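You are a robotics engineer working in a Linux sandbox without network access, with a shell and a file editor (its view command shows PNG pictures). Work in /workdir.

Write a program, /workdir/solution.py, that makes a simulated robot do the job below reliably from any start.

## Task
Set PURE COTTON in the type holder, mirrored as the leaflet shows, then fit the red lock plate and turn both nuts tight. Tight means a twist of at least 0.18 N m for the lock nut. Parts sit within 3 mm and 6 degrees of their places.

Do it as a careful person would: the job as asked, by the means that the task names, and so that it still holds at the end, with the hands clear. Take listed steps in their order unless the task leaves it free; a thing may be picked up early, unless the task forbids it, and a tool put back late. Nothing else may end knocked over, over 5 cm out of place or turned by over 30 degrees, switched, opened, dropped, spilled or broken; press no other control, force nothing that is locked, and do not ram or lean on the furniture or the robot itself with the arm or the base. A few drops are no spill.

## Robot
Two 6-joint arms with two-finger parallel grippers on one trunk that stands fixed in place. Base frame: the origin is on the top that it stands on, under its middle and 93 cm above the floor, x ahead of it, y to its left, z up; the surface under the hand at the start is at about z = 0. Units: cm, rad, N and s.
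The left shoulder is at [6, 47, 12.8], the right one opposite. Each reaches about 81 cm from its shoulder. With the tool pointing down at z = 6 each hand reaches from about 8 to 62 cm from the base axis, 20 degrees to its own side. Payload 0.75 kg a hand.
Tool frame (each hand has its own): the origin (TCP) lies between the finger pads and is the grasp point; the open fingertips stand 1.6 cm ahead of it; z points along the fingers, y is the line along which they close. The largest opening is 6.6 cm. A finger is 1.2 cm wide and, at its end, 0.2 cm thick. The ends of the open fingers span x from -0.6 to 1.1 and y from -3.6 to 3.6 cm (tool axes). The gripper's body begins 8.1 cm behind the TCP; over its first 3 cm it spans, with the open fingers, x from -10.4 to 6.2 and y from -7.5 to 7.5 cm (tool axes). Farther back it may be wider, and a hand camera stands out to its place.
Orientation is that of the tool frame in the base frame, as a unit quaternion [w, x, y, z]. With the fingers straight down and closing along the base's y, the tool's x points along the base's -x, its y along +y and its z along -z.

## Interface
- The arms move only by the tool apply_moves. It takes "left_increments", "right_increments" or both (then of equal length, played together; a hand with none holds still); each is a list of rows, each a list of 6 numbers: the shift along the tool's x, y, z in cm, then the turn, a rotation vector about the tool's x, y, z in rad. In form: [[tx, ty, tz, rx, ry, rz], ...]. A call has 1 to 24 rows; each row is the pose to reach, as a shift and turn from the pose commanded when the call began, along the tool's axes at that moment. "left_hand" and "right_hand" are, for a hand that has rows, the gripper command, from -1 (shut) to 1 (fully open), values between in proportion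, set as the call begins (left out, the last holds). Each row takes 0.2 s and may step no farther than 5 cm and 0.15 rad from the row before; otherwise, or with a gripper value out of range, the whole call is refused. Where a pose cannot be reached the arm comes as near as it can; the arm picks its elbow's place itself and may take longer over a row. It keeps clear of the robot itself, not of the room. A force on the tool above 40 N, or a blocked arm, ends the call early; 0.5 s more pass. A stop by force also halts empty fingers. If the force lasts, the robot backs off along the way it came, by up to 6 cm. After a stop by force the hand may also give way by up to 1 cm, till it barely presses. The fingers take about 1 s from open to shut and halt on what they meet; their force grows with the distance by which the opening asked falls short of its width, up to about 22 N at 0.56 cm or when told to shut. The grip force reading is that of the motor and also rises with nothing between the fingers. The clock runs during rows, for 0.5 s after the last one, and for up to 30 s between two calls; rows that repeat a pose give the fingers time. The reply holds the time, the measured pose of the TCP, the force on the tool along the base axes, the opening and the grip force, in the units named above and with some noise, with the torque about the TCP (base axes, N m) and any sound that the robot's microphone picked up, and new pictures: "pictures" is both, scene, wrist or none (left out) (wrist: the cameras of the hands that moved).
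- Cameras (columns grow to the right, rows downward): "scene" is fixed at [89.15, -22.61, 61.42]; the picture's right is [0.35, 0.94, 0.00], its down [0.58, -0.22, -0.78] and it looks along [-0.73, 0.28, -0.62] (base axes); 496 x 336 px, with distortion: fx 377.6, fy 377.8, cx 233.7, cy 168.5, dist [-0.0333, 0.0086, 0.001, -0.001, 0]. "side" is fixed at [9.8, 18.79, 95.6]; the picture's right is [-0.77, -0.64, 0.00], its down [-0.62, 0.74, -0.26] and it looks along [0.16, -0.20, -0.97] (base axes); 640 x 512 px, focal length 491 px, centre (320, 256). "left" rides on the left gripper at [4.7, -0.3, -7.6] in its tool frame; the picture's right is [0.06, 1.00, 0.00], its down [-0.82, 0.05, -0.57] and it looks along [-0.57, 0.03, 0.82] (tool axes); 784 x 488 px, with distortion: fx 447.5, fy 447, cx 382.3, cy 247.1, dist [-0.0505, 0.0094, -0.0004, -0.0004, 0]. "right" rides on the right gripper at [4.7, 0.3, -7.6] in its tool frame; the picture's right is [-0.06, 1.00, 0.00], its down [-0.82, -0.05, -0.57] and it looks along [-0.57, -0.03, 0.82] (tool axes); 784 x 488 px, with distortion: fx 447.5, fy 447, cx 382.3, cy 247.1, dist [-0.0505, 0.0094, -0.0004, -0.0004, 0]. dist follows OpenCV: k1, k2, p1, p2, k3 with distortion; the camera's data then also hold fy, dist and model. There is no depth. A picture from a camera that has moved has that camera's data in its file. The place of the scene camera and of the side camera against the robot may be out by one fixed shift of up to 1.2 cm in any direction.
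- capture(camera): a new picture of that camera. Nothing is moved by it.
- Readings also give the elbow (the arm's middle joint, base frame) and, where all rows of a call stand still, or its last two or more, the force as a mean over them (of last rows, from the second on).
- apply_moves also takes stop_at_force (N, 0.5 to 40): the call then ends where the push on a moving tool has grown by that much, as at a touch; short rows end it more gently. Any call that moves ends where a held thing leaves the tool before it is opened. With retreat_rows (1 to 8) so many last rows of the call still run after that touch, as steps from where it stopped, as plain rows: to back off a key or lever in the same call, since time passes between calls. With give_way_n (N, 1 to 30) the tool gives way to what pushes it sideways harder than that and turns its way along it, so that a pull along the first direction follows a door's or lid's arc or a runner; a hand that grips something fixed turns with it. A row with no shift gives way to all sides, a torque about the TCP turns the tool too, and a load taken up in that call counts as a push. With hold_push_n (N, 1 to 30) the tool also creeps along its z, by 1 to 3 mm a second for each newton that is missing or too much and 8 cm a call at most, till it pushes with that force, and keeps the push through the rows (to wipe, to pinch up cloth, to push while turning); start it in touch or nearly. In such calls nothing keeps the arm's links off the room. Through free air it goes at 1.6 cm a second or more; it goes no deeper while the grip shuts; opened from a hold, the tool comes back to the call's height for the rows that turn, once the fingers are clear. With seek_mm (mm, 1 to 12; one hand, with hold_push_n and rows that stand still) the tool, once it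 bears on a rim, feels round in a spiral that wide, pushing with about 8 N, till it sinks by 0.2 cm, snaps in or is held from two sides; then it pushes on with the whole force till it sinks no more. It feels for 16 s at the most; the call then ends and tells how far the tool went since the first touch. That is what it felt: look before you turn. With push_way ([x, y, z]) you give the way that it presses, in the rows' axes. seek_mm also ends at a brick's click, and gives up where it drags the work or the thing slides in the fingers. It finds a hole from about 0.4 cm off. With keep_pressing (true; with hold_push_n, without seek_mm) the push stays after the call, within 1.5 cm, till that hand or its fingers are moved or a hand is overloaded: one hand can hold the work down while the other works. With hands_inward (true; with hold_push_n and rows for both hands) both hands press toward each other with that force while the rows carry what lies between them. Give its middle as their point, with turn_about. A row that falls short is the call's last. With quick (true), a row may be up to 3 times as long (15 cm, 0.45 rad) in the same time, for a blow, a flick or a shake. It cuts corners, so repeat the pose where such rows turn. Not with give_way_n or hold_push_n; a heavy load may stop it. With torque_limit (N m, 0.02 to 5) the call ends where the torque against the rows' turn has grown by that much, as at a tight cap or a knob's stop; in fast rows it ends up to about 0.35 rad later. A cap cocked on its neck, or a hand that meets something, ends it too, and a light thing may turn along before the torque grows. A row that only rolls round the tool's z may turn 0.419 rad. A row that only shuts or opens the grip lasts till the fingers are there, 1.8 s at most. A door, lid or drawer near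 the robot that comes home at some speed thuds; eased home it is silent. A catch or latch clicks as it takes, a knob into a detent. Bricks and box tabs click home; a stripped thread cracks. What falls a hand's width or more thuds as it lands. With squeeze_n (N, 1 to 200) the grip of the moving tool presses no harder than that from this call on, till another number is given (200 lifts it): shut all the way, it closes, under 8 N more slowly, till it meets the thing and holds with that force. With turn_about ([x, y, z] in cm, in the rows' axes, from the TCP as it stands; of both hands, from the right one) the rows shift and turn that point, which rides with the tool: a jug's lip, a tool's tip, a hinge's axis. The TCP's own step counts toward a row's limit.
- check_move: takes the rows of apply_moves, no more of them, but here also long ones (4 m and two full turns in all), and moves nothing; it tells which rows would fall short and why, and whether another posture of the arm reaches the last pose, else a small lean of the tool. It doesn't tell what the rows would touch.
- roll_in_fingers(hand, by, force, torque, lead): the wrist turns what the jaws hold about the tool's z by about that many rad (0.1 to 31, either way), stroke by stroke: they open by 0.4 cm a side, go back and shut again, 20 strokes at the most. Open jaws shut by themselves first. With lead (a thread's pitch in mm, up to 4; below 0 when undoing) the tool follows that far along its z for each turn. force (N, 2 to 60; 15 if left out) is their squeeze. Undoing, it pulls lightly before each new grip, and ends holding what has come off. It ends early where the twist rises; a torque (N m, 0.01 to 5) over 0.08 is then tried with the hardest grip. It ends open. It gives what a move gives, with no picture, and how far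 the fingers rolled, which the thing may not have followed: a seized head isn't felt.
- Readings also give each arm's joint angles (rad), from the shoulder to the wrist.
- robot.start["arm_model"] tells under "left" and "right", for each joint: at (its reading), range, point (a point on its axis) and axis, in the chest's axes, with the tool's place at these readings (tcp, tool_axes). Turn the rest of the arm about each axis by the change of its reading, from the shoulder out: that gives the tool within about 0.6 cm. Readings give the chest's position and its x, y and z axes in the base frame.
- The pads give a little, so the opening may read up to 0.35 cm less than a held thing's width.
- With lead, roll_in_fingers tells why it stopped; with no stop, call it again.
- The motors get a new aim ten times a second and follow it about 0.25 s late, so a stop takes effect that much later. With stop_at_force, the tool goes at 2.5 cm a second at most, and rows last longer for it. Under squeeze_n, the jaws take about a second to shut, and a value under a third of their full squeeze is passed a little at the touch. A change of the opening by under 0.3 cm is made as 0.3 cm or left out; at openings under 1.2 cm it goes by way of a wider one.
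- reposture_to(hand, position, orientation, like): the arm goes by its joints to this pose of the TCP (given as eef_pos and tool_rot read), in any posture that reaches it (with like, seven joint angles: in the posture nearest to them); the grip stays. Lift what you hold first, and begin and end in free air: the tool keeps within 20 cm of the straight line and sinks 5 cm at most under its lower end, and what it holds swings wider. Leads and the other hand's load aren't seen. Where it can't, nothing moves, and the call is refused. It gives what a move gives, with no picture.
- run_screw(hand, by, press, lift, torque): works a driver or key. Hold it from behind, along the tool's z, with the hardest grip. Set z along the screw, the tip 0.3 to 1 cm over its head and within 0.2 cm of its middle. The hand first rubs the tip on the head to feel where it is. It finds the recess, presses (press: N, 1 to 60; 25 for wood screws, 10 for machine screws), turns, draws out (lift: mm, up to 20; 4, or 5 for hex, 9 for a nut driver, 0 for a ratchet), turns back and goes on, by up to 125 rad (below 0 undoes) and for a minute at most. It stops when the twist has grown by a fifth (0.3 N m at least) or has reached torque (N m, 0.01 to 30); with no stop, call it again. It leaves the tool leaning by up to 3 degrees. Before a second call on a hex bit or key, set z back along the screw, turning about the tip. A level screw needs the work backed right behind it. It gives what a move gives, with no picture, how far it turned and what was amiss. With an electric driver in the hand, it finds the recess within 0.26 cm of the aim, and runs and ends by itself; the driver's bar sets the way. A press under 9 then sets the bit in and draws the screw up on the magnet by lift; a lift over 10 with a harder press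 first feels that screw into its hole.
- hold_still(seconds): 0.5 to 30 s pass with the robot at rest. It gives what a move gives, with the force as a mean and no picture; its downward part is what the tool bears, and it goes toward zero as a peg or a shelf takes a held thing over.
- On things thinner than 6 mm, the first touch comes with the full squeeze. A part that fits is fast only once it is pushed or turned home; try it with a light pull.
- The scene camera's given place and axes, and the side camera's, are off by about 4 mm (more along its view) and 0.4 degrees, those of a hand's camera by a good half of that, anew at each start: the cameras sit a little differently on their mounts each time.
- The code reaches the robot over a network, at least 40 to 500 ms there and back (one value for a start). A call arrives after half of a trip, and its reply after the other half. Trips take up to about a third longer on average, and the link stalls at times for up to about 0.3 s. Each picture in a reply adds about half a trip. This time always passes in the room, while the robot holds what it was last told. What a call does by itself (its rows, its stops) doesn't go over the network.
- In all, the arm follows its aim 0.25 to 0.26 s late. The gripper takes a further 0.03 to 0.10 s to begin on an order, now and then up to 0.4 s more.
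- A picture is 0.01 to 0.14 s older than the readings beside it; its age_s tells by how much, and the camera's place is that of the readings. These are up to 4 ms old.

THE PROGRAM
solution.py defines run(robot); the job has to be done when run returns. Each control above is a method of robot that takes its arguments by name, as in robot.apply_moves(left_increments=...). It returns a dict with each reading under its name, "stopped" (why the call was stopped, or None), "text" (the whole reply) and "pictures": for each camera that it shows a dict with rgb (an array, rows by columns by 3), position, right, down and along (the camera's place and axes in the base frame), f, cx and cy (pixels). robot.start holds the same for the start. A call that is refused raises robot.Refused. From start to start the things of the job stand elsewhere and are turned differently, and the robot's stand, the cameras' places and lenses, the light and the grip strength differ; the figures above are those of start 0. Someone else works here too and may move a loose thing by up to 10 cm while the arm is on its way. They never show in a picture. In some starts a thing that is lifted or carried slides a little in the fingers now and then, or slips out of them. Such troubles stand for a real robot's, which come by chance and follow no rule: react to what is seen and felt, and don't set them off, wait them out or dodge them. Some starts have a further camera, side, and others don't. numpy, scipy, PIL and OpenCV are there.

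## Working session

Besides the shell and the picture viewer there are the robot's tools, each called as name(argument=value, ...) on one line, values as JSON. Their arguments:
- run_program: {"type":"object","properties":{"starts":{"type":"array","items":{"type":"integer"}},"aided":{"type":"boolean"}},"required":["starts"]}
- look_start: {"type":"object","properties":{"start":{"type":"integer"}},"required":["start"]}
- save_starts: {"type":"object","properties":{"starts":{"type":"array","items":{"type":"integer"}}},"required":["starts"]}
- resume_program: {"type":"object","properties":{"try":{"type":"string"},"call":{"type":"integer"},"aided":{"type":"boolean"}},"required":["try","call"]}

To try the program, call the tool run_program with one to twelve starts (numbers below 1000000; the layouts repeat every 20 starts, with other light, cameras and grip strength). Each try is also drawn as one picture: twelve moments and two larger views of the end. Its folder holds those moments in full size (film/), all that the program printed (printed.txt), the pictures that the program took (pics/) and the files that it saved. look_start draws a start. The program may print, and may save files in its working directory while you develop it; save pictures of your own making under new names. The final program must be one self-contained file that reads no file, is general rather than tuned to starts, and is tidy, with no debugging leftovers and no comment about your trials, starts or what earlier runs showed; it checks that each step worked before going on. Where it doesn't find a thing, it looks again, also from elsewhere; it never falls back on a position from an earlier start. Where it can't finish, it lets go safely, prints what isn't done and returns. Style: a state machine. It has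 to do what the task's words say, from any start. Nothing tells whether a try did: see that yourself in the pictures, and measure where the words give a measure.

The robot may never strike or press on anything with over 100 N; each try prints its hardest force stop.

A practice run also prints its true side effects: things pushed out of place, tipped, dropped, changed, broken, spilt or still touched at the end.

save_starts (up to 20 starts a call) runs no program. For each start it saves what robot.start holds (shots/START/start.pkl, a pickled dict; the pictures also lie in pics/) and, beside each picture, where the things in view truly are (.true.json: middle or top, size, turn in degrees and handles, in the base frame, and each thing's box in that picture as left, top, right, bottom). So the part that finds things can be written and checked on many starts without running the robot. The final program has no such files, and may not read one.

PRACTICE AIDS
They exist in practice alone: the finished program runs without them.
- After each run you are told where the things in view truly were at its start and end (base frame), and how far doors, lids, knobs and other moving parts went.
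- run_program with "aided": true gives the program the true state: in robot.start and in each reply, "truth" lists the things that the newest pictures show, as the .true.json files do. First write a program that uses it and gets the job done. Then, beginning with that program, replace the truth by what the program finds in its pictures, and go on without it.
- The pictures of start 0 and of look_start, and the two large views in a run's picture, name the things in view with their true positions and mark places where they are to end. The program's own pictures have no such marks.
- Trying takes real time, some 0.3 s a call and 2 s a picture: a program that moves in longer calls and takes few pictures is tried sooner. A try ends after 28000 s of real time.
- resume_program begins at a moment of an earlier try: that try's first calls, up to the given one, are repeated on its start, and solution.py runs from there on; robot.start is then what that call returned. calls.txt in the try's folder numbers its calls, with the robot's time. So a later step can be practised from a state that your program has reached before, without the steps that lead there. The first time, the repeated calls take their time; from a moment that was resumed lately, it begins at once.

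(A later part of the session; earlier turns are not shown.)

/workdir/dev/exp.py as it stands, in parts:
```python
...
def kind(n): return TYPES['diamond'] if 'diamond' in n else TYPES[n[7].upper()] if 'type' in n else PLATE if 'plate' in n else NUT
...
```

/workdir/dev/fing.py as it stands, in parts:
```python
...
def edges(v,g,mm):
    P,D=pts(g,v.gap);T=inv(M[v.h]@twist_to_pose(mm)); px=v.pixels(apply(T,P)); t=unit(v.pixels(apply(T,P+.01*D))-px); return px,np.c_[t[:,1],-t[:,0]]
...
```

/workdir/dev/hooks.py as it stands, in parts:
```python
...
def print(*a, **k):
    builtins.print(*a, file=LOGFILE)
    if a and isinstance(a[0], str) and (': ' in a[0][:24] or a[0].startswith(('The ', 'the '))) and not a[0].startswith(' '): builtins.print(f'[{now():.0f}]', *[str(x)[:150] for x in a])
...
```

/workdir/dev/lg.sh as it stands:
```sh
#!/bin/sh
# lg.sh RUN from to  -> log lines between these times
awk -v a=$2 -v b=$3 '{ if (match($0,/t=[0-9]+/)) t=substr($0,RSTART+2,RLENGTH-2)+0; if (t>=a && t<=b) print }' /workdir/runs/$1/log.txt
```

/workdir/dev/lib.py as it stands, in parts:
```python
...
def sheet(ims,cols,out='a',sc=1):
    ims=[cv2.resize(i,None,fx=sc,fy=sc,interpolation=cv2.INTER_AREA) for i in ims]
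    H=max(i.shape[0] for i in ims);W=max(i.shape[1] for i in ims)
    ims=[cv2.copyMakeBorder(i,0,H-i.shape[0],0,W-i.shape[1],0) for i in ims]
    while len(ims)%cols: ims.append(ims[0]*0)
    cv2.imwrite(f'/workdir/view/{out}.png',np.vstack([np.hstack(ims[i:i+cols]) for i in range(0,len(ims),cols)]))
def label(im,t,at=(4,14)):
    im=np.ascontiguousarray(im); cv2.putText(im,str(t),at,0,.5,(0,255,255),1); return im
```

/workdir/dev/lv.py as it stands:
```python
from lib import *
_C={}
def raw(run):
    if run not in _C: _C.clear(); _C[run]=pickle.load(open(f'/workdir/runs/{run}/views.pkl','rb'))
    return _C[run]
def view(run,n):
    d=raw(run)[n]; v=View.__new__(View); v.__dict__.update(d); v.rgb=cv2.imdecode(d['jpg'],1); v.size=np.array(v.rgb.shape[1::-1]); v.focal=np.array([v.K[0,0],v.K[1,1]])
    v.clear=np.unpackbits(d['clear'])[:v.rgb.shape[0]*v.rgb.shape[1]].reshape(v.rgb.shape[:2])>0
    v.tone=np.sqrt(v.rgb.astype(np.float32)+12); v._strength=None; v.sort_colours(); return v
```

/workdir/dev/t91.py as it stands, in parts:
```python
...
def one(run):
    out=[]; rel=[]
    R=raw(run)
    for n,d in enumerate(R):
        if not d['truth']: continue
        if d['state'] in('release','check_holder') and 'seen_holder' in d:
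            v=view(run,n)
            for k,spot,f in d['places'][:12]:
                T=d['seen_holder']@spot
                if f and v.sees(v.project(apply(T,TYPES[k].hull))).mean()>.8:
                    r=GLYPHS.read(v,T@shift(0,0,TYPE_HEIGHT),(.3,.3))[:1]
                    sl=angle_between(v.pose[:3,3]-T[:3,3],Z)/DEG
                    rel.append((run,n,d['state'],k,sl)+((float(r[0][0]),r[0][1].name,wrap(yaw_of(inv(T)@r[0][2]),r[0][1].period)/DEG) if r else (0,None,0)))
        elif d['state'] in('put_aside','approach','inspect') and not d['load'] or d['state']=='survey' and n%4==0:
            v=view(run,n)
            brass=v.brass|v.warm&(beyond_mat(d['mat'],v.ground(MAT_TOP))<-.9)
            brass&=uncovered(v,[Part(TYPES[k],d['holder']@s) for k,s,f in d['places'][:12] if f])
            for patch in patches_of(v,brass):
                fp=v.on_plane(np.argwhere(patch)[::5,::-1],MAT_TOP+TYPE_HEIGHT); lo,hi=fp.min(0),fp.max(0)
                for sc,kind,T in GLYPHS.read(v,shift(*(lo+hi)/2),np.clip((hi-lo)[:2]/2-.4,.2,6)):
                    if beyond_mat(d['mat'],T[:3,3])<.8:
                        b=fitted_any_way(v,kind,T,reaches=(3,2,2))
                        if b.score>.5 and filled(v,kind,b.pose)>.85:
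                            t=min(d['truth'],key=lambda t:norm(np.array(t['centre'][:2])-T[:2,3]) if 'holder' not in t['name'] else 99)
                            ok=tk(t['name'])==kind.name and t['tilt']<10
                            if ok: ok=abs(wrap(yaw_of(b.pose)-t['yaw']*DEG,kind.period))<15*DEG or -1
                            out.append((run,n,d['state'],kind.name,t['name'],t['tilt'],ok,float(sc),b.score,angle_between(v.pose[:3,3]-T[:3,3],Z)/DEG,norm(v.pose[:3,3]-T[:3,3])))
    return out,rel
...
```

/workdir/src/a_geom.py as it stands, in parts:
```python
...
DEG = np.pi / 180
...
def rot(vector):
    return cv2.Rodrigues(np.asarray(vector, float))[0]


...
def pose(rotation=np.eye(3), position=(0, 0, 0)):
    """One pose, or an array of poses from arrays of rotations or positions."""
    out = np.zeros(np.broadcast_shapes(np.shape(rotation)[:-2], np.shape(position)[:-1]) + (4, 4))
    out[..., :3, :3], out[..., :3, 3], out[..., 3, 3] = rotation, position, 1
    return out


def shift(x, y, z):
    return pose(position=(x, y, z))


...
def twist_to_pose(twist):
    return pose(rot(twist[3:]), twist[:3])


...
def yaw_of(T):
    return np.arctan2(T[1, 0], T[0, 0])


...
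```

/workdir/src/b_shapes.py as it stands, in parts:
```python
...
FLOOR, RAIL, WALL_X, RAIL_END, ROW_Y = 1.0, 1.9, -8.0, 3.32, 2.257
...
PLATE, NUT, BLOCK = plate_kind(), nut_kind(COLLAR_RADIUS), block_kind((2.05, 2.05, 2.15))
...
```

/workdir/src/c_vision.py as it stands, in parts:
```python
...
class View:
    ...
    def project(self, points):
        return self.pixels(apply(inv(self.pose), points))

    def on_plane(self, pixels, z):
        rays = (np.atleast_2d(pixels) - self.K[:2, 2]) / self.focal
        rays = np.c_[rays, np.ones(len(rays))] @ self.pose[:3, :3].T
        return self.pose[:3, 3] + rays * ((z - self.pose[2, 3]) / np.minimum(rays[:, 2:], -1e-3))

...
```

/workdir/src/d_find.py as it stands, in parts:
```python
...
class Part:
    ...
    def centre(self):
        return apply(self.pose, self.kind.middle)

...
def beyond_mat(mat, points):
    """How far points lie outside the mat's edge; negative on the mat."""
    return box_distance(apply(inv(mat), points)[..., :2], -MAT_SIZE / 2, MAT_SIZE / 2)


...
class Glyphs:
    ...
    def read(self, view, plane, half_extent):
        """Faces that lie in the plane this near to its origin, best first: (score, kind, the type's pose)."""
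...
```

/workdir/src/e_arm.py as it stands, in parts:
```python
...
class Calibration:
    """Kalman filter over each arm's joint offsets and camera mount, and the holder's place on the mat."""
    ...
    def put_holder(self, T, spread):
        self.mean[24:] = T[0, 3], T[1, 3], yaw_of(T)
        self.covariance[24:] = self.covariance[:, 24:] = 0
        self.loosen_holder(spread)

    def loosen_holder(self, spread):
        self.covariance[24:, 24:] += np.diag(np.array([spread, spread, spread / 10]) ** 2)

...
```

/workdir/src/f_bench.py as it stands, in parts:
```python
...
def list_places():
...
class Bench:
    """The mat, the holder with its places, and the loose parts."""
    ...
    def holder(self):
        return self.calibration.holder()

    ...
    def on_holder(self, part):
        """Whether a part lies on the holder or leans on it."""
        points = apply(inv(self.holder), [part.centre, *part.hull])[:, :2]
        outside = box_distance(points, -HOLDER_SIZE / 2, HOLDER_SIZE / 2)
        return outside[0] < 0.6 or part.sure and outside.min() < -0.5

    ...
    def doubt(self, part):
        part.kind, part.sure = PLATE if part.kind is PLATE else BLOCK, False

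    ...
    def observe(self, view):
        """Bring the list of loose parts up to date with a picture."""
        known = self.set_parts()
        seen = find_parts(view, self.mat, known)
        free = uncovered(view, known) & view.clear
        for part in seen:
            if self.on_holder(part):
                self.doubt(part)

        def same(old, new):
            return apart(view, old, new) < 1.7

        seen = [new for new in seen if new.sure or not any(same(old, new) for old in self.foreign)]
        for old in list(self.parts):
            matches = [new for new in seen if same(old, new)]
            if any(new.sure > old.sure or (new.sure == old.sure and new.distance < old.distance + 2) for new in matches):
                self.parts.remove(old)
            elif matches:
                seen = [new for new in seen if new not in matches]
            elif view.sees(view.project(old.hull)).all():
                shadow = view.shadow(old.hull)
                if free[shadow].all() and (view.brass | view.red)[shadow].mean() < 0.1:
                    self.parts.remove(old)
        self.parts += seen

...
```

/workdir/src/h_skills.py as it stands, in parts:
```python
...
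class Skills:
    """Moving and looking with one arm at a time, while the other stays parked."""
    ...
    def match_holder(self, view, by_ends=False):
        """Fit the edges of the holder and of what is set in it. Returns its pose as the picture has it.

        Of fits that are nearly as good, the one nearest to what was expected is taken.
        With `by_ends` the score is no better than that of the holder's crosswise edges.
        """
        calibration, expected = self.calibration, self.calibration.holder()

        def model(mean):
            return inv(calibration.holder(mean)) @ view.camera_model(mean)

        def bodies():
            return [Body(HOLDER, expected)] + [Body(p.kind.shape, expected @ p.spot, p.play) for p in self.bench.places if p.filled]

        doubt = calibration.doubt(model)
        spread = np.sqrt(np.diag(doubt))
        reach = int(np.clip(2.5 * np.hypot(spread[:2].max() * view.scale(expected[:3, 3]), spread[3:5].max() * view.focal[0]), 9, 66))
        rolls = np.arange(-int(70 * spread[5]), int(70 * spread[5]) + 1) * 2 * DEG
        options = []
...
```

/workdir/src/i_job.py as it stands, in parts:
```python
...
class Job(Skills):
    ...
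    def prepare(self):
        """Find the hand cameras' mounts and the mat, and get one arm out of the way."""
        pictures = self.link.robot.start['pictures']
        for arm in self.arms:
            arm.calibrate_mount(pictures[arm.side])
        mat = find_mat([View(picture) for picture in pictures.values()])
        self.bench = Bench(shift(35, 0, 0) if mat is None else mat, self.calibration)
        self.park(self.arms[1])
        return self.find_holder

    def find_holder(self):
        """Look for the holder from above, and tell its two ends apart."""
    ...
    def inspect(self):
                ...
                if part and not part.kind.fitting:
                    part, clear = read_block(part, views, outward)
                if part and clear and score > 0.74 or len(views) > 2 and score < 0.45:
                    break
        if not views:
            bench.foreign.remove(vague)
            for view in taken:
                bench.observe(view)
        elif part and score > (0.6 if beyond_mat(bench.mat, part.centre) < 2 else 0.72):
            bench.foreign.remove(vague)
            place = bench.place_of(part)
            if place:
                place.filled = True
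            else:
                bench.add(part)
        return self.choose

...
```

View /workdir/view/a.png

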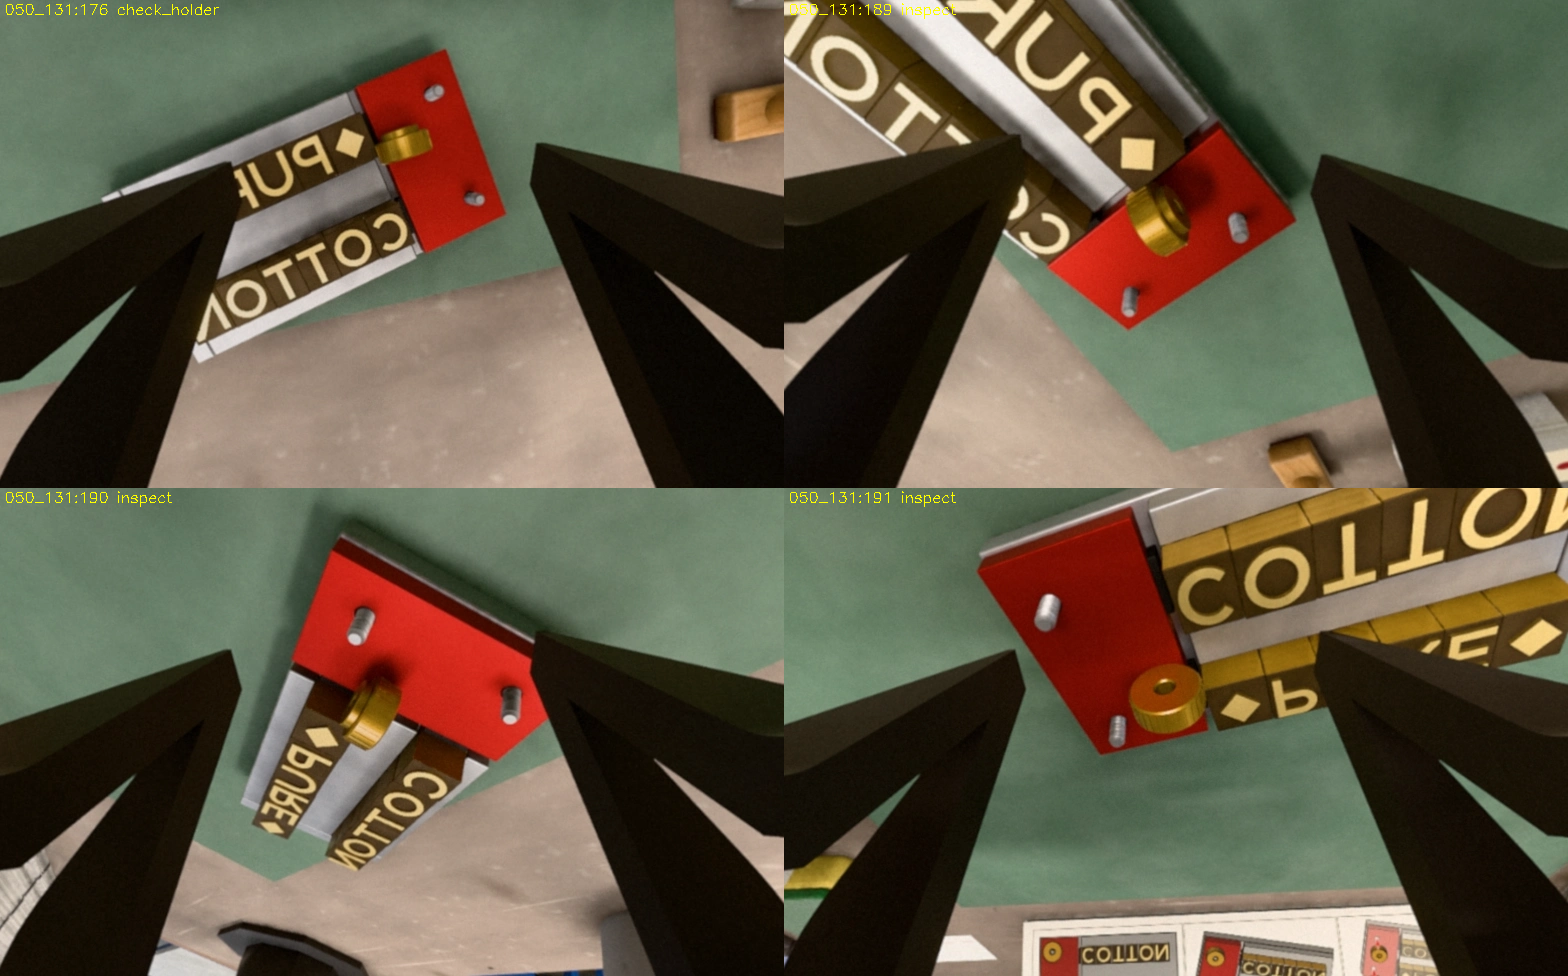

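```bash
cd /workdir; python3 - <<'EOF'
def sub(p,a,b):
    s=open(p).read(); assert s.count(a)==1,(p,a,s.count(a)); open(p,'w').write(s.replace(a,b))
sub('src/f_bench.py','''            if self.on_holder(part):
                self.doubt(part)
''','''            if self.on_holder(part):
                self.doubt(part)
                part.pose = shift(*view.on_plane(view.project(part.centre), part.centre[2] + RAIL)[0] - part.kind.middle)
''')
sub('src/i_job.py',"elif part and score > (0.6 if beyond_mat(bench.mat, part.centre) < 2 else 0.72):","elif part and score > (0.52 if bench.on_holder(part) else 0.6 if beyond_mat(bench.mat, part.centre) < 2 else 0.72):")
sub('src/h_skills.py','''        calibration, expected = self.calibration, self.calibration.holder()

''','''        calibration, expected = self.calibration, self.calibration.holder()
        if not any(place.filled for place in self.bench.places if place.kind is PLATE):
            view.clear &= cv2.dilate(np.uint8(view.red), np.ones((9, 9))) == 0

''')
sub('src/h_skills.py',"With `by_ends` the score is no better than that of the holder's crosswise edges.\n","With `by_ends` the score is no better than that of the holder's crosswise edges. A loose plate is masked out.\n")
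EOF
dev/lg.sh 050_start120 2236 2400 | grep -E "look|holder|^[a-z]" | cut -c1-120 | head -30; cd dev; python3 - <<'EOF'
from lv import *
import types as _t
run='050_start120'; R=raw(run)
ims=[]
for n,d in enumerate(R):
    if d['time']<2236 or 'seen_holder' not in d or len(ims)>8: continue
    for mask in (0,1):
        v=view(run,n)
        if not mask: v.red=v.red&False
        sk=Skills.__new__(Skills); sk.calibration=c=Calibration(); c.mean,c.covariance=[x.copy() for x in d['cal']]
        P=list_places()
        for p,(k,s,f) in zip(P,d['places']): p.filled,p.spot=f,s
        sk.bench=Bench(d['mat'],c); sk.bench.places=P
        pose0=v.pose; v.camera_model=lambda m:pose0@twist_to_pose((m[6:12]-d['cal'][0][6:12])*[1,1,1,2,2,2])
        if d['state']=='find_holder':
            rough=find_holder(v,d['mat']); out=[]
            if rough is None: print(n,'no rough'); continue
            for turn in (0,np.pi):
                c.put_holder(rough@pose(rot(Z*turn)),1.2); m=sk.match_holder(v,True); out.append('%.2f@%.0f'%(m.score,yaw_of(m.holder)/DEG))
            print(n,mask,d['state'],out)
        else:
            c.loosen_holder(.2); print(n,mask,d['state'],'%.2f'%sk.match_holder(v).score)
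    ims.append(label(v.rgb[:,:,::-1],n))
sheet(ims[:4],2,sc=.7)
EOF
```

```text
recover t=2236 cpu=347 left
begin_survey t=2241 cpu=347 left
check_holder t=2241 cpu=347 left
   look #350 left t=2245
      holder 0.53 off [ 0.03 -0.02  0.03 -0.01  0.26  0.08] at [26.54 -6.42] 83.3 true [26.1, -6.7] 83.0
   look #351 left t=2254
      holder 0.49 off [-0.11  0.1   0.11 -0.31  0.06 -0.09] at [26.43 -6.52] 83.2 true [26.1, -6.7] 83.0
check_holder: the holder is not where it was
recover t=2254 cpu=348 left
find_holder t=2257 cpu=348 left
   look #352 left t=2261
   look #353 left t=2264
      holder 0.49 off [ 0.14  0.12  0.18  0.1   0.57 -0.8 ] at [26.65 -6.59] 83.2 true [26.1, -6.7] 83.0
      holder 0.24 off [ 0.05  0.   -0.03 -0.02 -0.8  -0.01] at [26.75 -6.8 ] -96.0 true [26.1, -6.7] 83.0
   look #354 left t=2269
   look #355 left t=2272
      holder 0.52 off [-0.04 -0.04  0.1   0.37  0.64 -0.73] at [26.53 -6.54] 83.3 true [26.1, -6.7] 83.0
      holder 0.23 off [ 0.12  0.05 -0.03 -0.28 -0.89 -0.61] at [26.54 -6.62] -96.6 true [26.1, -6.7] 83.0
   look #356 left t=2276
   look #357 left t=2279
      holder 0.55 off [ 0.32 -0.11 -0.09 -0.05  0.25  2.19] at [26.41 -6.45] 83.2 true [26.1, -6.7] 83.0
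      holder 0.21 off [ 0.19 -0.07 -0.06 -0.29  0.68  0.16] at [26.15 -6.93] -98.8 true [26.1, -6.7] 83.0
   look #358 left t=2283
   look #359 left t=2286
      holder 0.52 off [ 0.03 -0.13  0.08  0.36  0.6  -0.67] at [26.63 -6.48] 83.3 true [26.1, -6.7] 83.0
      holder 0.24 off [ 0.05  0.15 -0.05 -0.24 -0.74 -0.59] at [26.64 -6.57] -96.6 true [26.1, -6.7] 83.0
   look #360 left t=2290
   look #361 left t=2293
      holder 0.50 off [ 0.11  0.13  0.19  0.04  0.7  -0.77] at [26.63 -6.63] 83.2 true [26.1, -6.7] 83.0
      holder 0.27 off [ 0.04 -0.17  0.23  0.53 -0.46  0.58] at [26.58 -6.77] -95.4 true [26.1, -6.7] 83.0
350 0 check_holder 0.54
350 1 check_holder 0.80
351 0 check_holder 0.48
351 1 check_holder 0.74
353 0 find_holder ['0.48@83', '0.25@-96']
353 1 find_holder ['0.76@83', '0.30@-96']
355 0 find_holder ['0.52@83', '0.24@-97']
355 1 find_holder ['0.80@83', '0.31@-100']
357 0 find_holder ['0.55@83', '0.22@-99']
357 1 find_holder ['0.76@83', '0.35@-97']
359 0 find_holder ['0.52@83', '0.25@-97']
359 1 find_holder ['0.80@83', '0.33@-96']
361 0 find_holder ['0.50@83', '0.27@-95']
361 1 find_holder ['0.75@83', '0.33@-95']
363 0 find_holder ['0.52@83', '0.24@-97']
363 1 find_holder ['0.79@83', '0.32@-98']
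365 0 find_holder ['0.52@83', '0.24@-97']
365 1 find_holder ['0.79@83', '0.33@-98']
```

View /workdir/view/a.png

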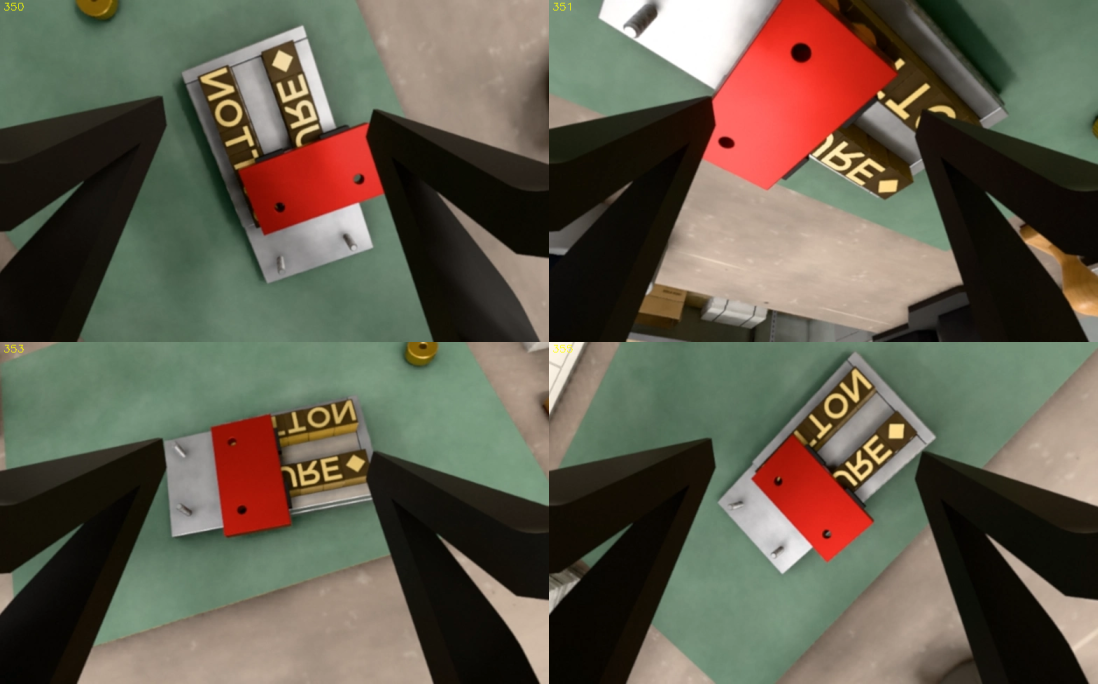

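```bash
cd /workdir && cat build.sh && ./build.sh && python3 -c "import ast;ast.parse(open('solution.py').read());print('ok')" && wc solution.py && ls backups && diff <(cat backups/final_c.py) solution.py | wc -l
```

```text
#!/bin/sh
# build.sh            -> final solution.py ;  build.sh dev [extra.py] -> with logging hooks
cd /workdir
cat src/*.py > solution.py
if [ "$1" = dev ]; then cat dev/hooks.py $2 >> solution.py; fi
python3 -m py_compile solution.py
ok
  2309  14580 117756 solution.py
final_a.py
final_b.py
final_c.py
src1
src10
src11
src12
src2
src3
src4
src5
src6
src7
src8
src9
470
```

```bash
cd /workdir && cp solution.py backups/final_d.py && cp -r src backups/src13 && python3 -m pyflakes solution.py 2>/dev/null; diff backups/final_c.py solution.py
```

```text
224c224
<     return Kind('lock plate', size, Shape(lines, [box], holes), corners(*box), [X], depth=0.1, alike=[180])
---
>     return Kind('lock plate', size, Shape(lines, [box], holes), corners(*box), [X, Z], depth=0.1, alike=[180])
260,262c260,262
<     type_kind('O', 2.0, [arc(0, 0, 0.73, 0.75, -10, 190), arc(0, 0, 0.73, 0.75, 170, 370)], np.pi, range(15, 180, 15)),
<     type_kind('T', 1.7, [[(-0.7, 0.75), (0.7, 0.75)], [(0, -0.9), (0, 0.75)]]),
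<     type_kind('C', 1.8, [arc(-0.06, 0, 0.69, 0.75, -135, 135)])]}
---
>     type_kind('O', 2.05, [arc(0, 0, 0.73, 0.75, -10, 190), arc(0, 0, 0.73, 0.75, 170, 370)], np.pi, range(15, 180, 15)),
>     type_kind('T', 1.69, [[(-0.7, 0.75), (0.7, 0.75)], [(0, -0.9), (0, 0.75)]]),
>     type_kind('C', 1.86, [arc(-0.06, 0, 0.69, 0.75, -135, 135)])]}
681c681
<     """The types in a patch that stand on the mat."""
---
>     """The types in a patch that stand on the mat and are seen steeply enough to be read."""
685c685
<         if beyond_mat(mat, T[:3, 3]) < 0.8:
---
>         if beyond_mat(mat, T[:3, 3]) < 0.8 and angle_between(view.pose[:3, 3] - T[:3, 3], Z) < 58 * DEG:
690a691,697
> def other_letter(view, kind, T):
>     """Whether the type that stands there clearly bears another letter than this one, or stands the wrong way round."""
>     for score, read, seen in GLYPHS.read(view, T @ shift(0, 0, TYPE_HEIGHT), (0.3, 0.3))[:1]:
>         return score > 0.75 and (read is not kind or not kind.alike and abs(wrap(yaw_of(inv(T) @ seen), kind.period)) > 45 * DEG)
>     return False
> 
> 
746,748c753,761
<     if up[2] > np.cos(within):
<         part.pose = pose(turn_between(up, Z) @ part.pose[:3, :3], part.centre) @ shift(*-part.kind.middle)
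<     return part
---
>     if up[2] < np.cos(within):
>         return part
>     return Part(part.kind, pose(turn_between(up, Z) @ part.pose[:3, :3], part.centre) @ shift(*-part.kind.middle))
> 
> 
> def laid_down(part):
>     """The pose in which a part comes to rest when it falls onto the mat."""
>     rest = levelled(part, 40 * DEG)
>     return shift(0, 0, MAT_TOP - rest.hull[:, 2].min()) @ rest.pose
986c999
<     FULL_GAP, TRUNK_MARGIN = 6.6, 2.5
---
>     FULL_GAP, EMPTY_GAP, TRUNK_MARGIN = 6.6, 0.5, 2.5
994c1007
<         self.calibrated, self.surveyed, self.barred = False, 0, []
---
>         self.calibrated, self.barred = False, []
1090c1103
<         if self.load and self.gap < 1.2:
---
>         if self.load and self.gap < self.EMPTY_GAP:
1203,1204c1216,1217
<     The part begins to be guided `entry` above its `spot` and is let go `depth` above it. `play` is how it
<     may sit there, `tolerance` how far off it may be seen to be (shift and turn).
---
>     The `heights` over its `spot` are where the part begins to be guided, where it is surely in, and where it
>     is let go. `play` is how it may sit there, `tolerance` how far off it may be seen to be (shift and turn).
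1207,1208c1220,1222
<     def __init__(self, kind, spot, after, entry, depth, play, tolerance):
<         self.kind, self.spot, self.after, self.entry, self.depth = kind, spot, list(after), entry, depth
---
>     def __init__(self, kind, spot, after, heights, play, tolerance):
>         self.kind, self.spot, self.after = kind, spot, list(after)
>         self.entry, self.inside, self.depth = heights
1224c1238
<             row.append(Place(kind, shift(x + kind.size[0] / 2, side * ROW_Y, FLOOR), row, RAIL - FLOOR, 0.05,
---
>             row.append(Place(kind, shift(x + kind.size[0] / 2, side * ROW_Y, FLOOR), row, (RAIL - FLOOR, 0.65, 0.05),
1228c1242
<     plate = Place(PLATE, shift(STUD_X - PLATE_HOLE_X, 0, FLOOR), types, STUD_TOP - FLOOR, 1.2,
---
>     plate = Place(PLATE, shift(STUD_X - PLATE_HOLE_X, 0, FLOOR), types, (STUD_TOP - FLOOR, 1.35, 0.95),
1231c1245
<     nuts = [Place(NUT, shift(STUD_X, side * STUD_Y, top), [plate], STUD_TOP - top, 0.7,
---
>     nuts = [Place(NUT, shift(STUD_X, side * STUD_Y, top), [plate], (STUD_TOP - top, 0.95, 0.7),
1298c1312
<         """Count a place's part, and those that come after it, as loose parts that lie on the holder."""
---
>         """Count a place's part, and the types after it in its row, as loose parts that lie on the holder."""
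1300c1314
<             if other.filled and place in other.after and other.kind is not NUT:
---
>             if other.filled and place in other.after and other.kind not in (PLATE, NUT):
1314c1328,1331
<         return box_distance(apply(inv(self.holder), part.centre)[:2], -HOLDER_SIZE / 2, HOLDER_SIZE / 2) < 0.6
---
>         """Whether a part lies on the holder or leans on it."""
>         points = apply(inv(self.holder), [part.centre, *part.hull])[:, :2]
>         outside = box_distance(points, -HOLDER_SIZE / 2, HOLDER_SIZE / 2)
>         return outside[0] < 0.6 or part.sure and outside.min() < -0.5
1351a1369
>                 part.pose = shift(*view.on_plane(view.project(part.centre), part.centre[2] + RAIL)[0] - part.kind.middle)
1420a1439,1440
>     A stray, which has fallen onto the holder, may be taken higher up, from a flatter angle, or as if it
>     lay level, which the fingers then see to.
1422c1442
<     terrain, kind, grips = bench.terrain(without=part), part.kind, []
---
>     terrain, kind, stray, grips = bench.terrain(without=part), part.kind, bench.on_holder(part), []
1424,1426c1444,1451
<     for (k, axis), sign in itertools.product(enumerate(kind.closings), (1, -1)):
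<         y = part.pose[:3, :3] @ axis * sign
<         if abs(y[2]) > 0.5:
---
>     skews, rises = [0] if kind in (NUT, PLATE) else [0, -20, 20], [0, 0.25] if stray else [0]
>     pitch, skew, rise = (grid(range(-40, 41, 10), skews, rises) * (DEG, DEG, kind.size[2])).T
>     guises = [(part.pose, 0)]
>     if stray and kind is not PLATE and abs(part.pose[2, :3]).max() < 0.95:
>         guises.append((levelled(part, 60 * DEG).pose, 8))
>     for (guise, awkward), (k, axis), sign in itertools.product(guises, enumerate(kind.closings), (1, -1)):
>         y = guise[:3, :3] @ axis * sign
>         if abs(y[2]) > (0.9 if stray else 0.5):
1428,1429c1453
<         down, width = unit(y * y[2] - Z), np.ptp(kind.hull @ axis)
<         pitch, skew = (grid(range(-40, 41, 10), [0] if kind in (NUT, PLATE) else [0, -20, 20]) * DEG).T
---
>         down, width = unit(y * y[2] - Z), np.ptp(part.hull @ y)
1431c1455
<         tips = part.centre + np.outer(depth - 0.53 * abs(np.sin(pitch)), down)
---
>         tips = part.centre + np.outer(depth - rise - 0.53 * abs(np.sin(pitch)), down)
1434,1435c1458,1459
<         costs = 3 * abs(pitch) + 4 * pitch ** 2 + 15 * abs(skew)
<         fitting = (part.upright and k < kind.fitting) & (skew == 0) & (abs(pitch) < (25 if kind is NUT else 45) * DEG)
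---
>         costs = 3 * abs(pitch) + 4 * pitch ** 2 + 15 * abs(skew) + 10 * (rise > 0) + 8 * y[2] ** 2 + awkward
>         fitting = (part.upright and k < kind.fitting) & (skew == 0) & (rise == 0) & (abs(pitch) < (25 if kind is NUT else 45) * DEG)
1442c1466
<                 grips += [Grip(arm, part, inv(part.pose) @ tools[n], inv(square[n]) @ part.pose, opening,
---
>                 grips += [Grip(arm, part, inv(part.pose) @ tools[n], inv(square[n]) @ guise, opening,
1464c1488
<     A part that is let go within 20 degrees of standing on a side falls onto that side.
---
>     A part that is let go within 20 degrees of standing on a side falls onto that side; the plate does from farther.
1466a1491,1492
>     if part.kind is PLATE:
>         yield from ((rot(Y * tilt * DEG), np.eye(3), 15) for tilt in (50, -50))
1471c1497
<     if R[2, 2] < 0.5:
---
>     if R[2, 2] < 0.75:
1531,1532c1557,1558
<     """A push on one side of a part that has no room for a grip, which slides it to where it has."""
<     around, terrain, hull, there = bench.terrain(), bench.terrain(without=part), part.hull, part.pose
---
>     """A push on one side of a part that has no room for a grip, which slides it to where it has, or off the holder."""
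>     around, terrain, hull, there, stray = bench.terrain(), bench.terrain(without=part), part.hull, part.pose, bench.on_holder(part)
1536c1562
<         steps = pose(position=np.outer(np.linspace(0, length, 4), way))
---
>         steps = pose(position=np.outer(np.linspace(0, length, int(1.6 * length)), way))
1537a1564,1565
>         if stray and not bench.on_holder(part):
>             part.pose = laid_down(part)
1539,1540c1567,1568
<         room = not over_edge and terrain.over(carry(steps[1:], hull), 0).min() > -0.4 and len(grips_of(bench, arms, part))
<         part.pose = there
---
>         free = not over_edge and min(terrain.over(carry(steps[1:], hull), 0).min(), terrain.over(part.hull, 0).min()) > -0.4
>         room, spot, part.pose = free and len(grips_of(bench, arms, part)), part.pose, there
1543c1571
<         tools = pose(ATTITUDES, (*tip[:2], ground + 0.35)) @ shift(*-TIP)
---
>         tools = pose(ATTITUDES, (*tip[:2], max(ground + 0.35, tip[2] - 0.9))) @ shift(*-TIP)
1548,1549c1576
<             plans += [Plan(Grip(arm, part, inv(there) @ tools[n], None, 0, False, costs[n]), None, steps[-1] @ there, costs[n])
<                       for n in np.flatnonzero(good)]
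---
>             plans += [Plan(Grip(arm, part, inv(there) @ tools[n], None, 0, False, costs[n]), None, spot, costs[n]) for n in np.flatnonzero(good)]
1616c1643,1646
<         return arm.look()
---
>         view = arm.look()
>         if arm.load:
>             self.see_load(view)
>         return view
1622c1652
<     def match_holder(self, view, cover=(), by_ends=False):
---
>     def match_holder(self, view, by_ends=False):
1626c1656
<         With `by_ends` the score is no better than that of the holder's crosswise edges.
---
>         With `by_ends` the score is no better than that of the holder's crosswise edges. A loose plate is masked out.
1628a1659,1660
>         if not any(place.filled for place in self.bench.places if place.kind is PLATE):
>             view.clear &= cv2.dilate(np.uint8(view.red), np.ones((9, 9))) == 0
1641c1673
<         for start in [view.pose] + camera_guesses(view, bodies(), reach, rolls, 3, cover):
---
>         for start in [view.pose] + camera_guesses(view, bodies(), reach, rolls):
1643c1675
<             camera, info = fit(view, moved, (10, 7, 5, 3, 2, 2), cover, 3 * doubt, start)
---
>             camera, info = fit(view, moved, (10, 7, 5, 3, 2, 2), doubt=3 * doubt, start=start)
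1648c1680
<                 fit(view, [ends], (2,), list(cover) + [Body(part.kind.shape, part.pose) for part in self.bench.set_parts(holder)])
---
>                 fit(view, [ends], (2,), [Body(part.kind.shape, part.pose) for part in self.bench.set_parts(holder)])
1658c1690
<     def see_holder(self, view, cover=()):
---
>     def see_holder(self, view):
1661c1693
<         match = self.match_holder(view, cover)
---
>         match = self.match_holder(view)
1668c1700,1703
<         """Find how the part sits between the fingers, where it may have slid or swung."""
---
>         """Find how the part sits between the fingers, where it may have slid or swung, and mask it out.
> 
>         Returns whether it was made out.
>         """
1683c1718,1719
<         return best
---
>         view.clear &= ~view.shadow(apply(view.pose @ inv(arm.mount()), load.hull), 8)
>         return best.score > 0.4
1700,1701c1736
<         load = self.see_load(view)
<         if load.score <= 0.4:
---
>         if not self.see_load(view):
1703d1737
<         view.clear &= ~view.shadow(apply(view.pose @ load.pose, self.arm.load.kind.hull), 8)
1745a1780
>     ASIDE = 0.5  # how far from the row a type is lowered
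1752,1753c1787,1788
<         self.plan = self.doubtful = self.unseen = self.nut = self.stroke = None
<         self.survey_views, self.checked = [], False
---
>         self.plan = self.doubtful = self.unseen = self.sighted = self.nut = self.stroke = None
>         self.searches, self.surveyed, self.survey_views, self.checked = 0, set(), [], False
1796d1830
<                 cover = [self.see_load(view)] if self.arm.load else []
1800c1834
<                     matches.append(self.match_holder(view, cover, by_ends=True))
---
>                     matches.append(self.match_holder(view, by_ends=True))
1822,1824c1856
<         """Mark the ground on which parts are to be looked for, more of it each time."""
<         if not self.may('survey', 8):
<             return None
---
>         """Mark the ground on which parts are to be looked for, more of it each time that the job has not got on."""
1825a1858,1861
>         stage = 'survey', len(bench.set_parts())
>         if not self.may(stage, 7):
>             return None
>         self.searches, self.surveyed = self.tries[stage], set()
1827c1863
<         near = beyond_mat(bench.mat, spots) < 3.3 + 3 * (self.tries['survey'] - 1)
---
>         near = beyond_mat(bench.mat, spots) < 3.3 + 3 * (self.searches - 1)
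1830c1866
<         if self.tries['survey'] % 3 == 0:
---
>         if self.searches % 3 == 0:
1837,1839c1873,1875
<         rounds = self.tries['survey']
<         targets = apply(bench.mat, grid(np.linspace(-15, 15, 5), np.linspace(-21, 21, 6), [2.5])) + (rounds - 1) % 3
<         tools, rays = viewpoints(arm, bench.terrain(), targets, 28 - 3 * ((rounds - 1) % 2))
---
>         again = self.searches - 1
>         targets = apply(bench.mat, grid(np.linspace(-15, 15, 5), np.linspace(-21, 21, 6), [2.5])) + again % 3
>         tools, rays = viewpoints(arm, bench.terrain(), targets, 28 - 3 * (again % 2))
1842c1878,1879
<         last = all(other.surveyed == rounds or other is arm for other in self.arms)
---
>         self.surveyed.add(arm)
>         last = len(self.surveyed) == len(self.arms)
1850d1886
<         arm.surveyed = rounds
1872c1908
<             bearing = np.arctan2(-outward[1], -outward[0]) + (turn + 40 * self.tries['survey'] - 40) * DEG
---
>             bearing = np.arctan2(-outward[1], -outward[0]) + (turn + 40 * (self.searches - 1)) * DEG
1896c1932
<         elif part and score > (0.6 if beyond_mat(bench.mat, part.centre) < 2 else 0.72):
---
>         elif part and score > (0.52 if bench.on_holder(part) else 0.6 if beyond_mat(bench.mat, part.centre) < 2 else 0.72):
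1910c1946
<         if not self.may('step', 200):
---
>         if not self.may('step', 250):
1920c1956
<         if not self.tries['survey']:
---
>         if not self.searches:
2015c2051,2052
<         if abs(arm.gap + 0.08 - np.ptp(part.kind.hull @ grip.hold[1, :3])) > (0.33 if part.upright else 0.55):
---
>         within = 0.33 if part.upright else 1.3 if self.bench.on_holder(part) else 0.55
>         if arm.gap < arm.EMPTY_GAP or abs(arm.gap + 0.08 - np.ptp(part.kind.hull @ grip.hold[1, :3])) > within:
2026,2027c2063,2064
<         tool, way = part.pose @ self.plan.grip.tool, (self.plan.spot - part.pose)[:3, 3]
<         for length in np.linspace(0, norm(way) + 0.8, 5)[1:]:
---
>         tool, way = part.pose @ self.plan.grip.tool, (apply(self.plan.spot, part.kind.middle) - part.centre) * (1, 1, 0)
>         for length in np.linspace(0, norm(way) + 0.8, max(5, int(norm(way))))[1:]:
2028a2066,2068
>         if self.bench.on_holder(part):
>             self.bench.doubt(part)
>             self.checked = False
2043c2083,2085
<         self.steer(shift(0, 0, 0.8) @ tool, 0.4, 2)
---
>         if self.steer(shift(0, 0, 0.8) @ tool, 0.4, 2)[2] > 0.9:
>             bench.foreign.append(Part(arm.load.kind, plan.spot, sure=False))
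>             raise Trouble('something is in the way')
2045,2046c2087
<         part = levelled(arm.carried, 40 * DEG)
<         part.pose[2, 3] += MAT_TOP - part.hull[:, 2].min()
---
>         part = Part(arm.load.kind, laid_down(arm.carried))
2049,2050c2090
<         if not part.upright:
<             bench.doubt(part)
---
>         bench.doubt(part)
2053a2094,2106
>     # Setting a part
> 
>     def goal(self, x, z):
>         """The tool's pose that holds the part so far along the holder from its place, and so high over it."""
>         tool = self.sighted @ shift(x, 0, z) @ self.plan.spot @ inv(self.arm.load.pose)
>         if not self.arm.can_reach(tool, 0.1):
>             raise Trouble(f'the place of the {self.plan.place.kind.name} is out of reach')
>         return tool
> 
>     def height(self):
>         """How high the held part is over its place."""
>         return (inv(self.sighted) @ self.arm.carried.pose - self.plan.spot)[2, 3]
> 
2055,2094c2108,2135
<         """Lower the part onto the studs, or between the rails a little aside and slide it up to the row."""
<         arm, place, spot = self.arm, self.plan.place, self.plan.spot
<         holder = self.bench.holder
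<         aside = 0.5 * (place.kind not in (PLATE, NUT))
< 
<         def goal(x, z):
<             tool = holder @ shift(x, 0, z) @ spot @ inv(arm.load.pose)
<             if not arm.can_reach(tool, 0.1):
<                 raise Trouble(f'the place of the {place.kind.name} is out of reach')
<             return tool
< 
<         def height():
<             return (inv(holder) @ arm.carried.pose - spot)[2, 3]
< 
<         def entered():
<             return height() < place.entry - 0.25
< 
<         self.travel(goal(aside, place.entry + 3))
<         holder = self.sight()
<         self.steer(goal(aside, place.entry + 1.1), (0.2, 0.2, 0.4), 2)
<         holder = self.sight()
<         fine = 0.2 if aside else 0.07, 0.06, 0.25
<         self.steer(goal(aside, place.entry + 0.3), fine, 5)
<         for _ in range(4 if aside else 2):
<             arm.nudge(goal(aside, max(place.entry - 0.5, height() - 0.9)), 0.4)
<             if entered():
<                 break
<             self.steer(goal(aside, height()), fine, 2)
<         if not entered() and not aside:
<             arm.feel()
<             holder = self.sight()
<         if not entered():
<             raise Trouble(f'the {place.kind.name} does not go in')
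<         if aside:
<             self.steer(goal(aside, 0.22), (0.4, 0.2, 0.2), 2)
<             self.steer(goal(-0.05, 0.22), (0.09, 0.2, 0.3), 3)
<         self.steer(goal(-0.05 * bool(aside), place.depth), (0.12, 0.2, 0.2), 2)
<         holder = self.sight()
<         if height() > place.entry - 0.22:
<             raise Trouble(f'the {place.kind.name} has not gone in')
---
>         """Bring the part over its place, a type a little aside of it, and aim by what the camera sees."""
>         place, self.sighted = self.plan.place, self.bench.holder
>         aside = self.ASIDE * (place.kind not in (PLATE, NUT))
>         self.travel(self.goal(aside, place.entry + 3))
>         self.sighted = self.sight()
>         self.steer(self.goal(aside, place.entry + 1.1), (0.2, 0.2, 0.4), 2)
>         self.sighted = self.sight()
>         return self.slide_in if aside else self.thread_on
> 
>     def slide_in(self):
>         """Lower the type between the rails and slide it up to the row."""
>         name = self.plan.place.kind.name
>         if not self.enter(self.ASIDE, (0.2, 0.06, 0.25), 4):
>             raise Trouble(f'the {name} does not go between the rails')
>         self.steer(self.goal(self.ASIDE, 0.22), (0.4, 0.2, 0.2), 2)
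>         self.steer(self.goal(-0.05, 0.22), (0.09, 0.2, 0.3), 3)
>         if not self.sink(-0.05):
>             raise Trouble(f'the {name} has not gone in')
>         return self.release
> 
>     def thread_on(self):
>         """Lower the plate or a nut onto the studs; where it comes to rest on their tips, feel for the way."""
>         place = self.plan.place
>         if not (self.enter(0, (0.07, 0.06, 0.25), 2) and self.sink(0)):
>             self.arm.feel()
>             self.sighted = self.sight()
>             if self.height() > place.inside or not self.sink(0):
>                 raise Trouble(f'the {place.kind.name} does not go on')
2096a2138,2156
>     def enter(self, x, within, tries):
>         """Lower the part to where it is guided; returns whether it got there."""
>         entry = self.plan.place.entry
>         self.steer(self.goal(x, entry + 0.3), within, 5)
>         for _ in range(tries):
>             self.arm.nudge(self.goal(x, max(entry - 0.5, self.height() - 0.9)), 0.4)
>             if self.height() < entry - 0.25:
>                 return True
>             self.steer(self.goal(x, self.height()), within, 2)
>         return self.height() < entry - 0.25
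> 
>     def sink(self, x):
>         """Lower the part to where it is let go; returns whether the arm and a picture both say that it is in."""
>         place = self.plan.place
>         self.steer(self.goal(x, place.depth), (0.12, 0.2, 0.2), 2)
>         reached = self.height()
>         self.sighted = self.sight()
>         return max(reached, self.height()) < place.inside
> 
2107,2108c2167,2168
<     def verify(self, view, holder, place):
<         """See that a part sits in its place. If two pictures deny it, it and those after it are loose again."""
---
>     def verify(self, view, holder, place, share=1.):
>         """See that a part sits in its place, within a share of the tolerance; if two pictures deny it, it is loose again."""
2115c2175,2176
<             if body.score > 0.45 and (abs(off) < place.tolerance).all():
---
>             wrong = place.kind in TYPES.values() and other_letter(view, place.kind, body.pose)
>             if body.score > 0.45 and (abs(off) < share * place.tolerance).all() and not wrong:
2118c2179
<         self.bench.unfill(place, Part(place.kind, body.pose, body.score > 0.6))
---
>         self.bench.unfill(place, Part(place.kind, body.pose, body.score > 0.6 and not wrong))
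2121c2182
<         """Look over everything that has been set, before the plate goes on and at the end."""
---
>         """Look over everything that has been set, most strictly just before the plate goes on."""
2123c2184
<         views = []
---
>         share = 0.75 if any(place.kind is PLATE for place in bench.open_places()) else 1.
2126,2127c2187,2188
<             views.append(self.look_at(point, 21, self.bearing_of(point), 10 * DEG))
<             holder = self.see_holder(views[-1])
---
>             view = self.look_at(point, 21, self.bearing_of(point), 10 * DEG)
>             holder = self.see_holder(view)
2129,2130c2190,2192
<                 if place.filled and (place.spot[0, 3] < 0) == (x < 0) and views[-1].sees(views[-1].project(apply(holder @ place.spot, place.kind.hull))).mean() > 0.8:
<                     self.verify(views[-1], holder, place)
---
>                 in_sight = view.sees(view.project(apply(holder @ place.spot, place.kind.hull))).mean() > 0.8
>                 if place.filled and in_sight and (place.spot[0, 3] < 0) == (x < 0):
>                     self.verify(view, holder, place, share)
2217c2279
<         if lost and arm.gap > 1.2:
---
>         if lost and arm.gap > arm.EMPTY_GAP:
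```

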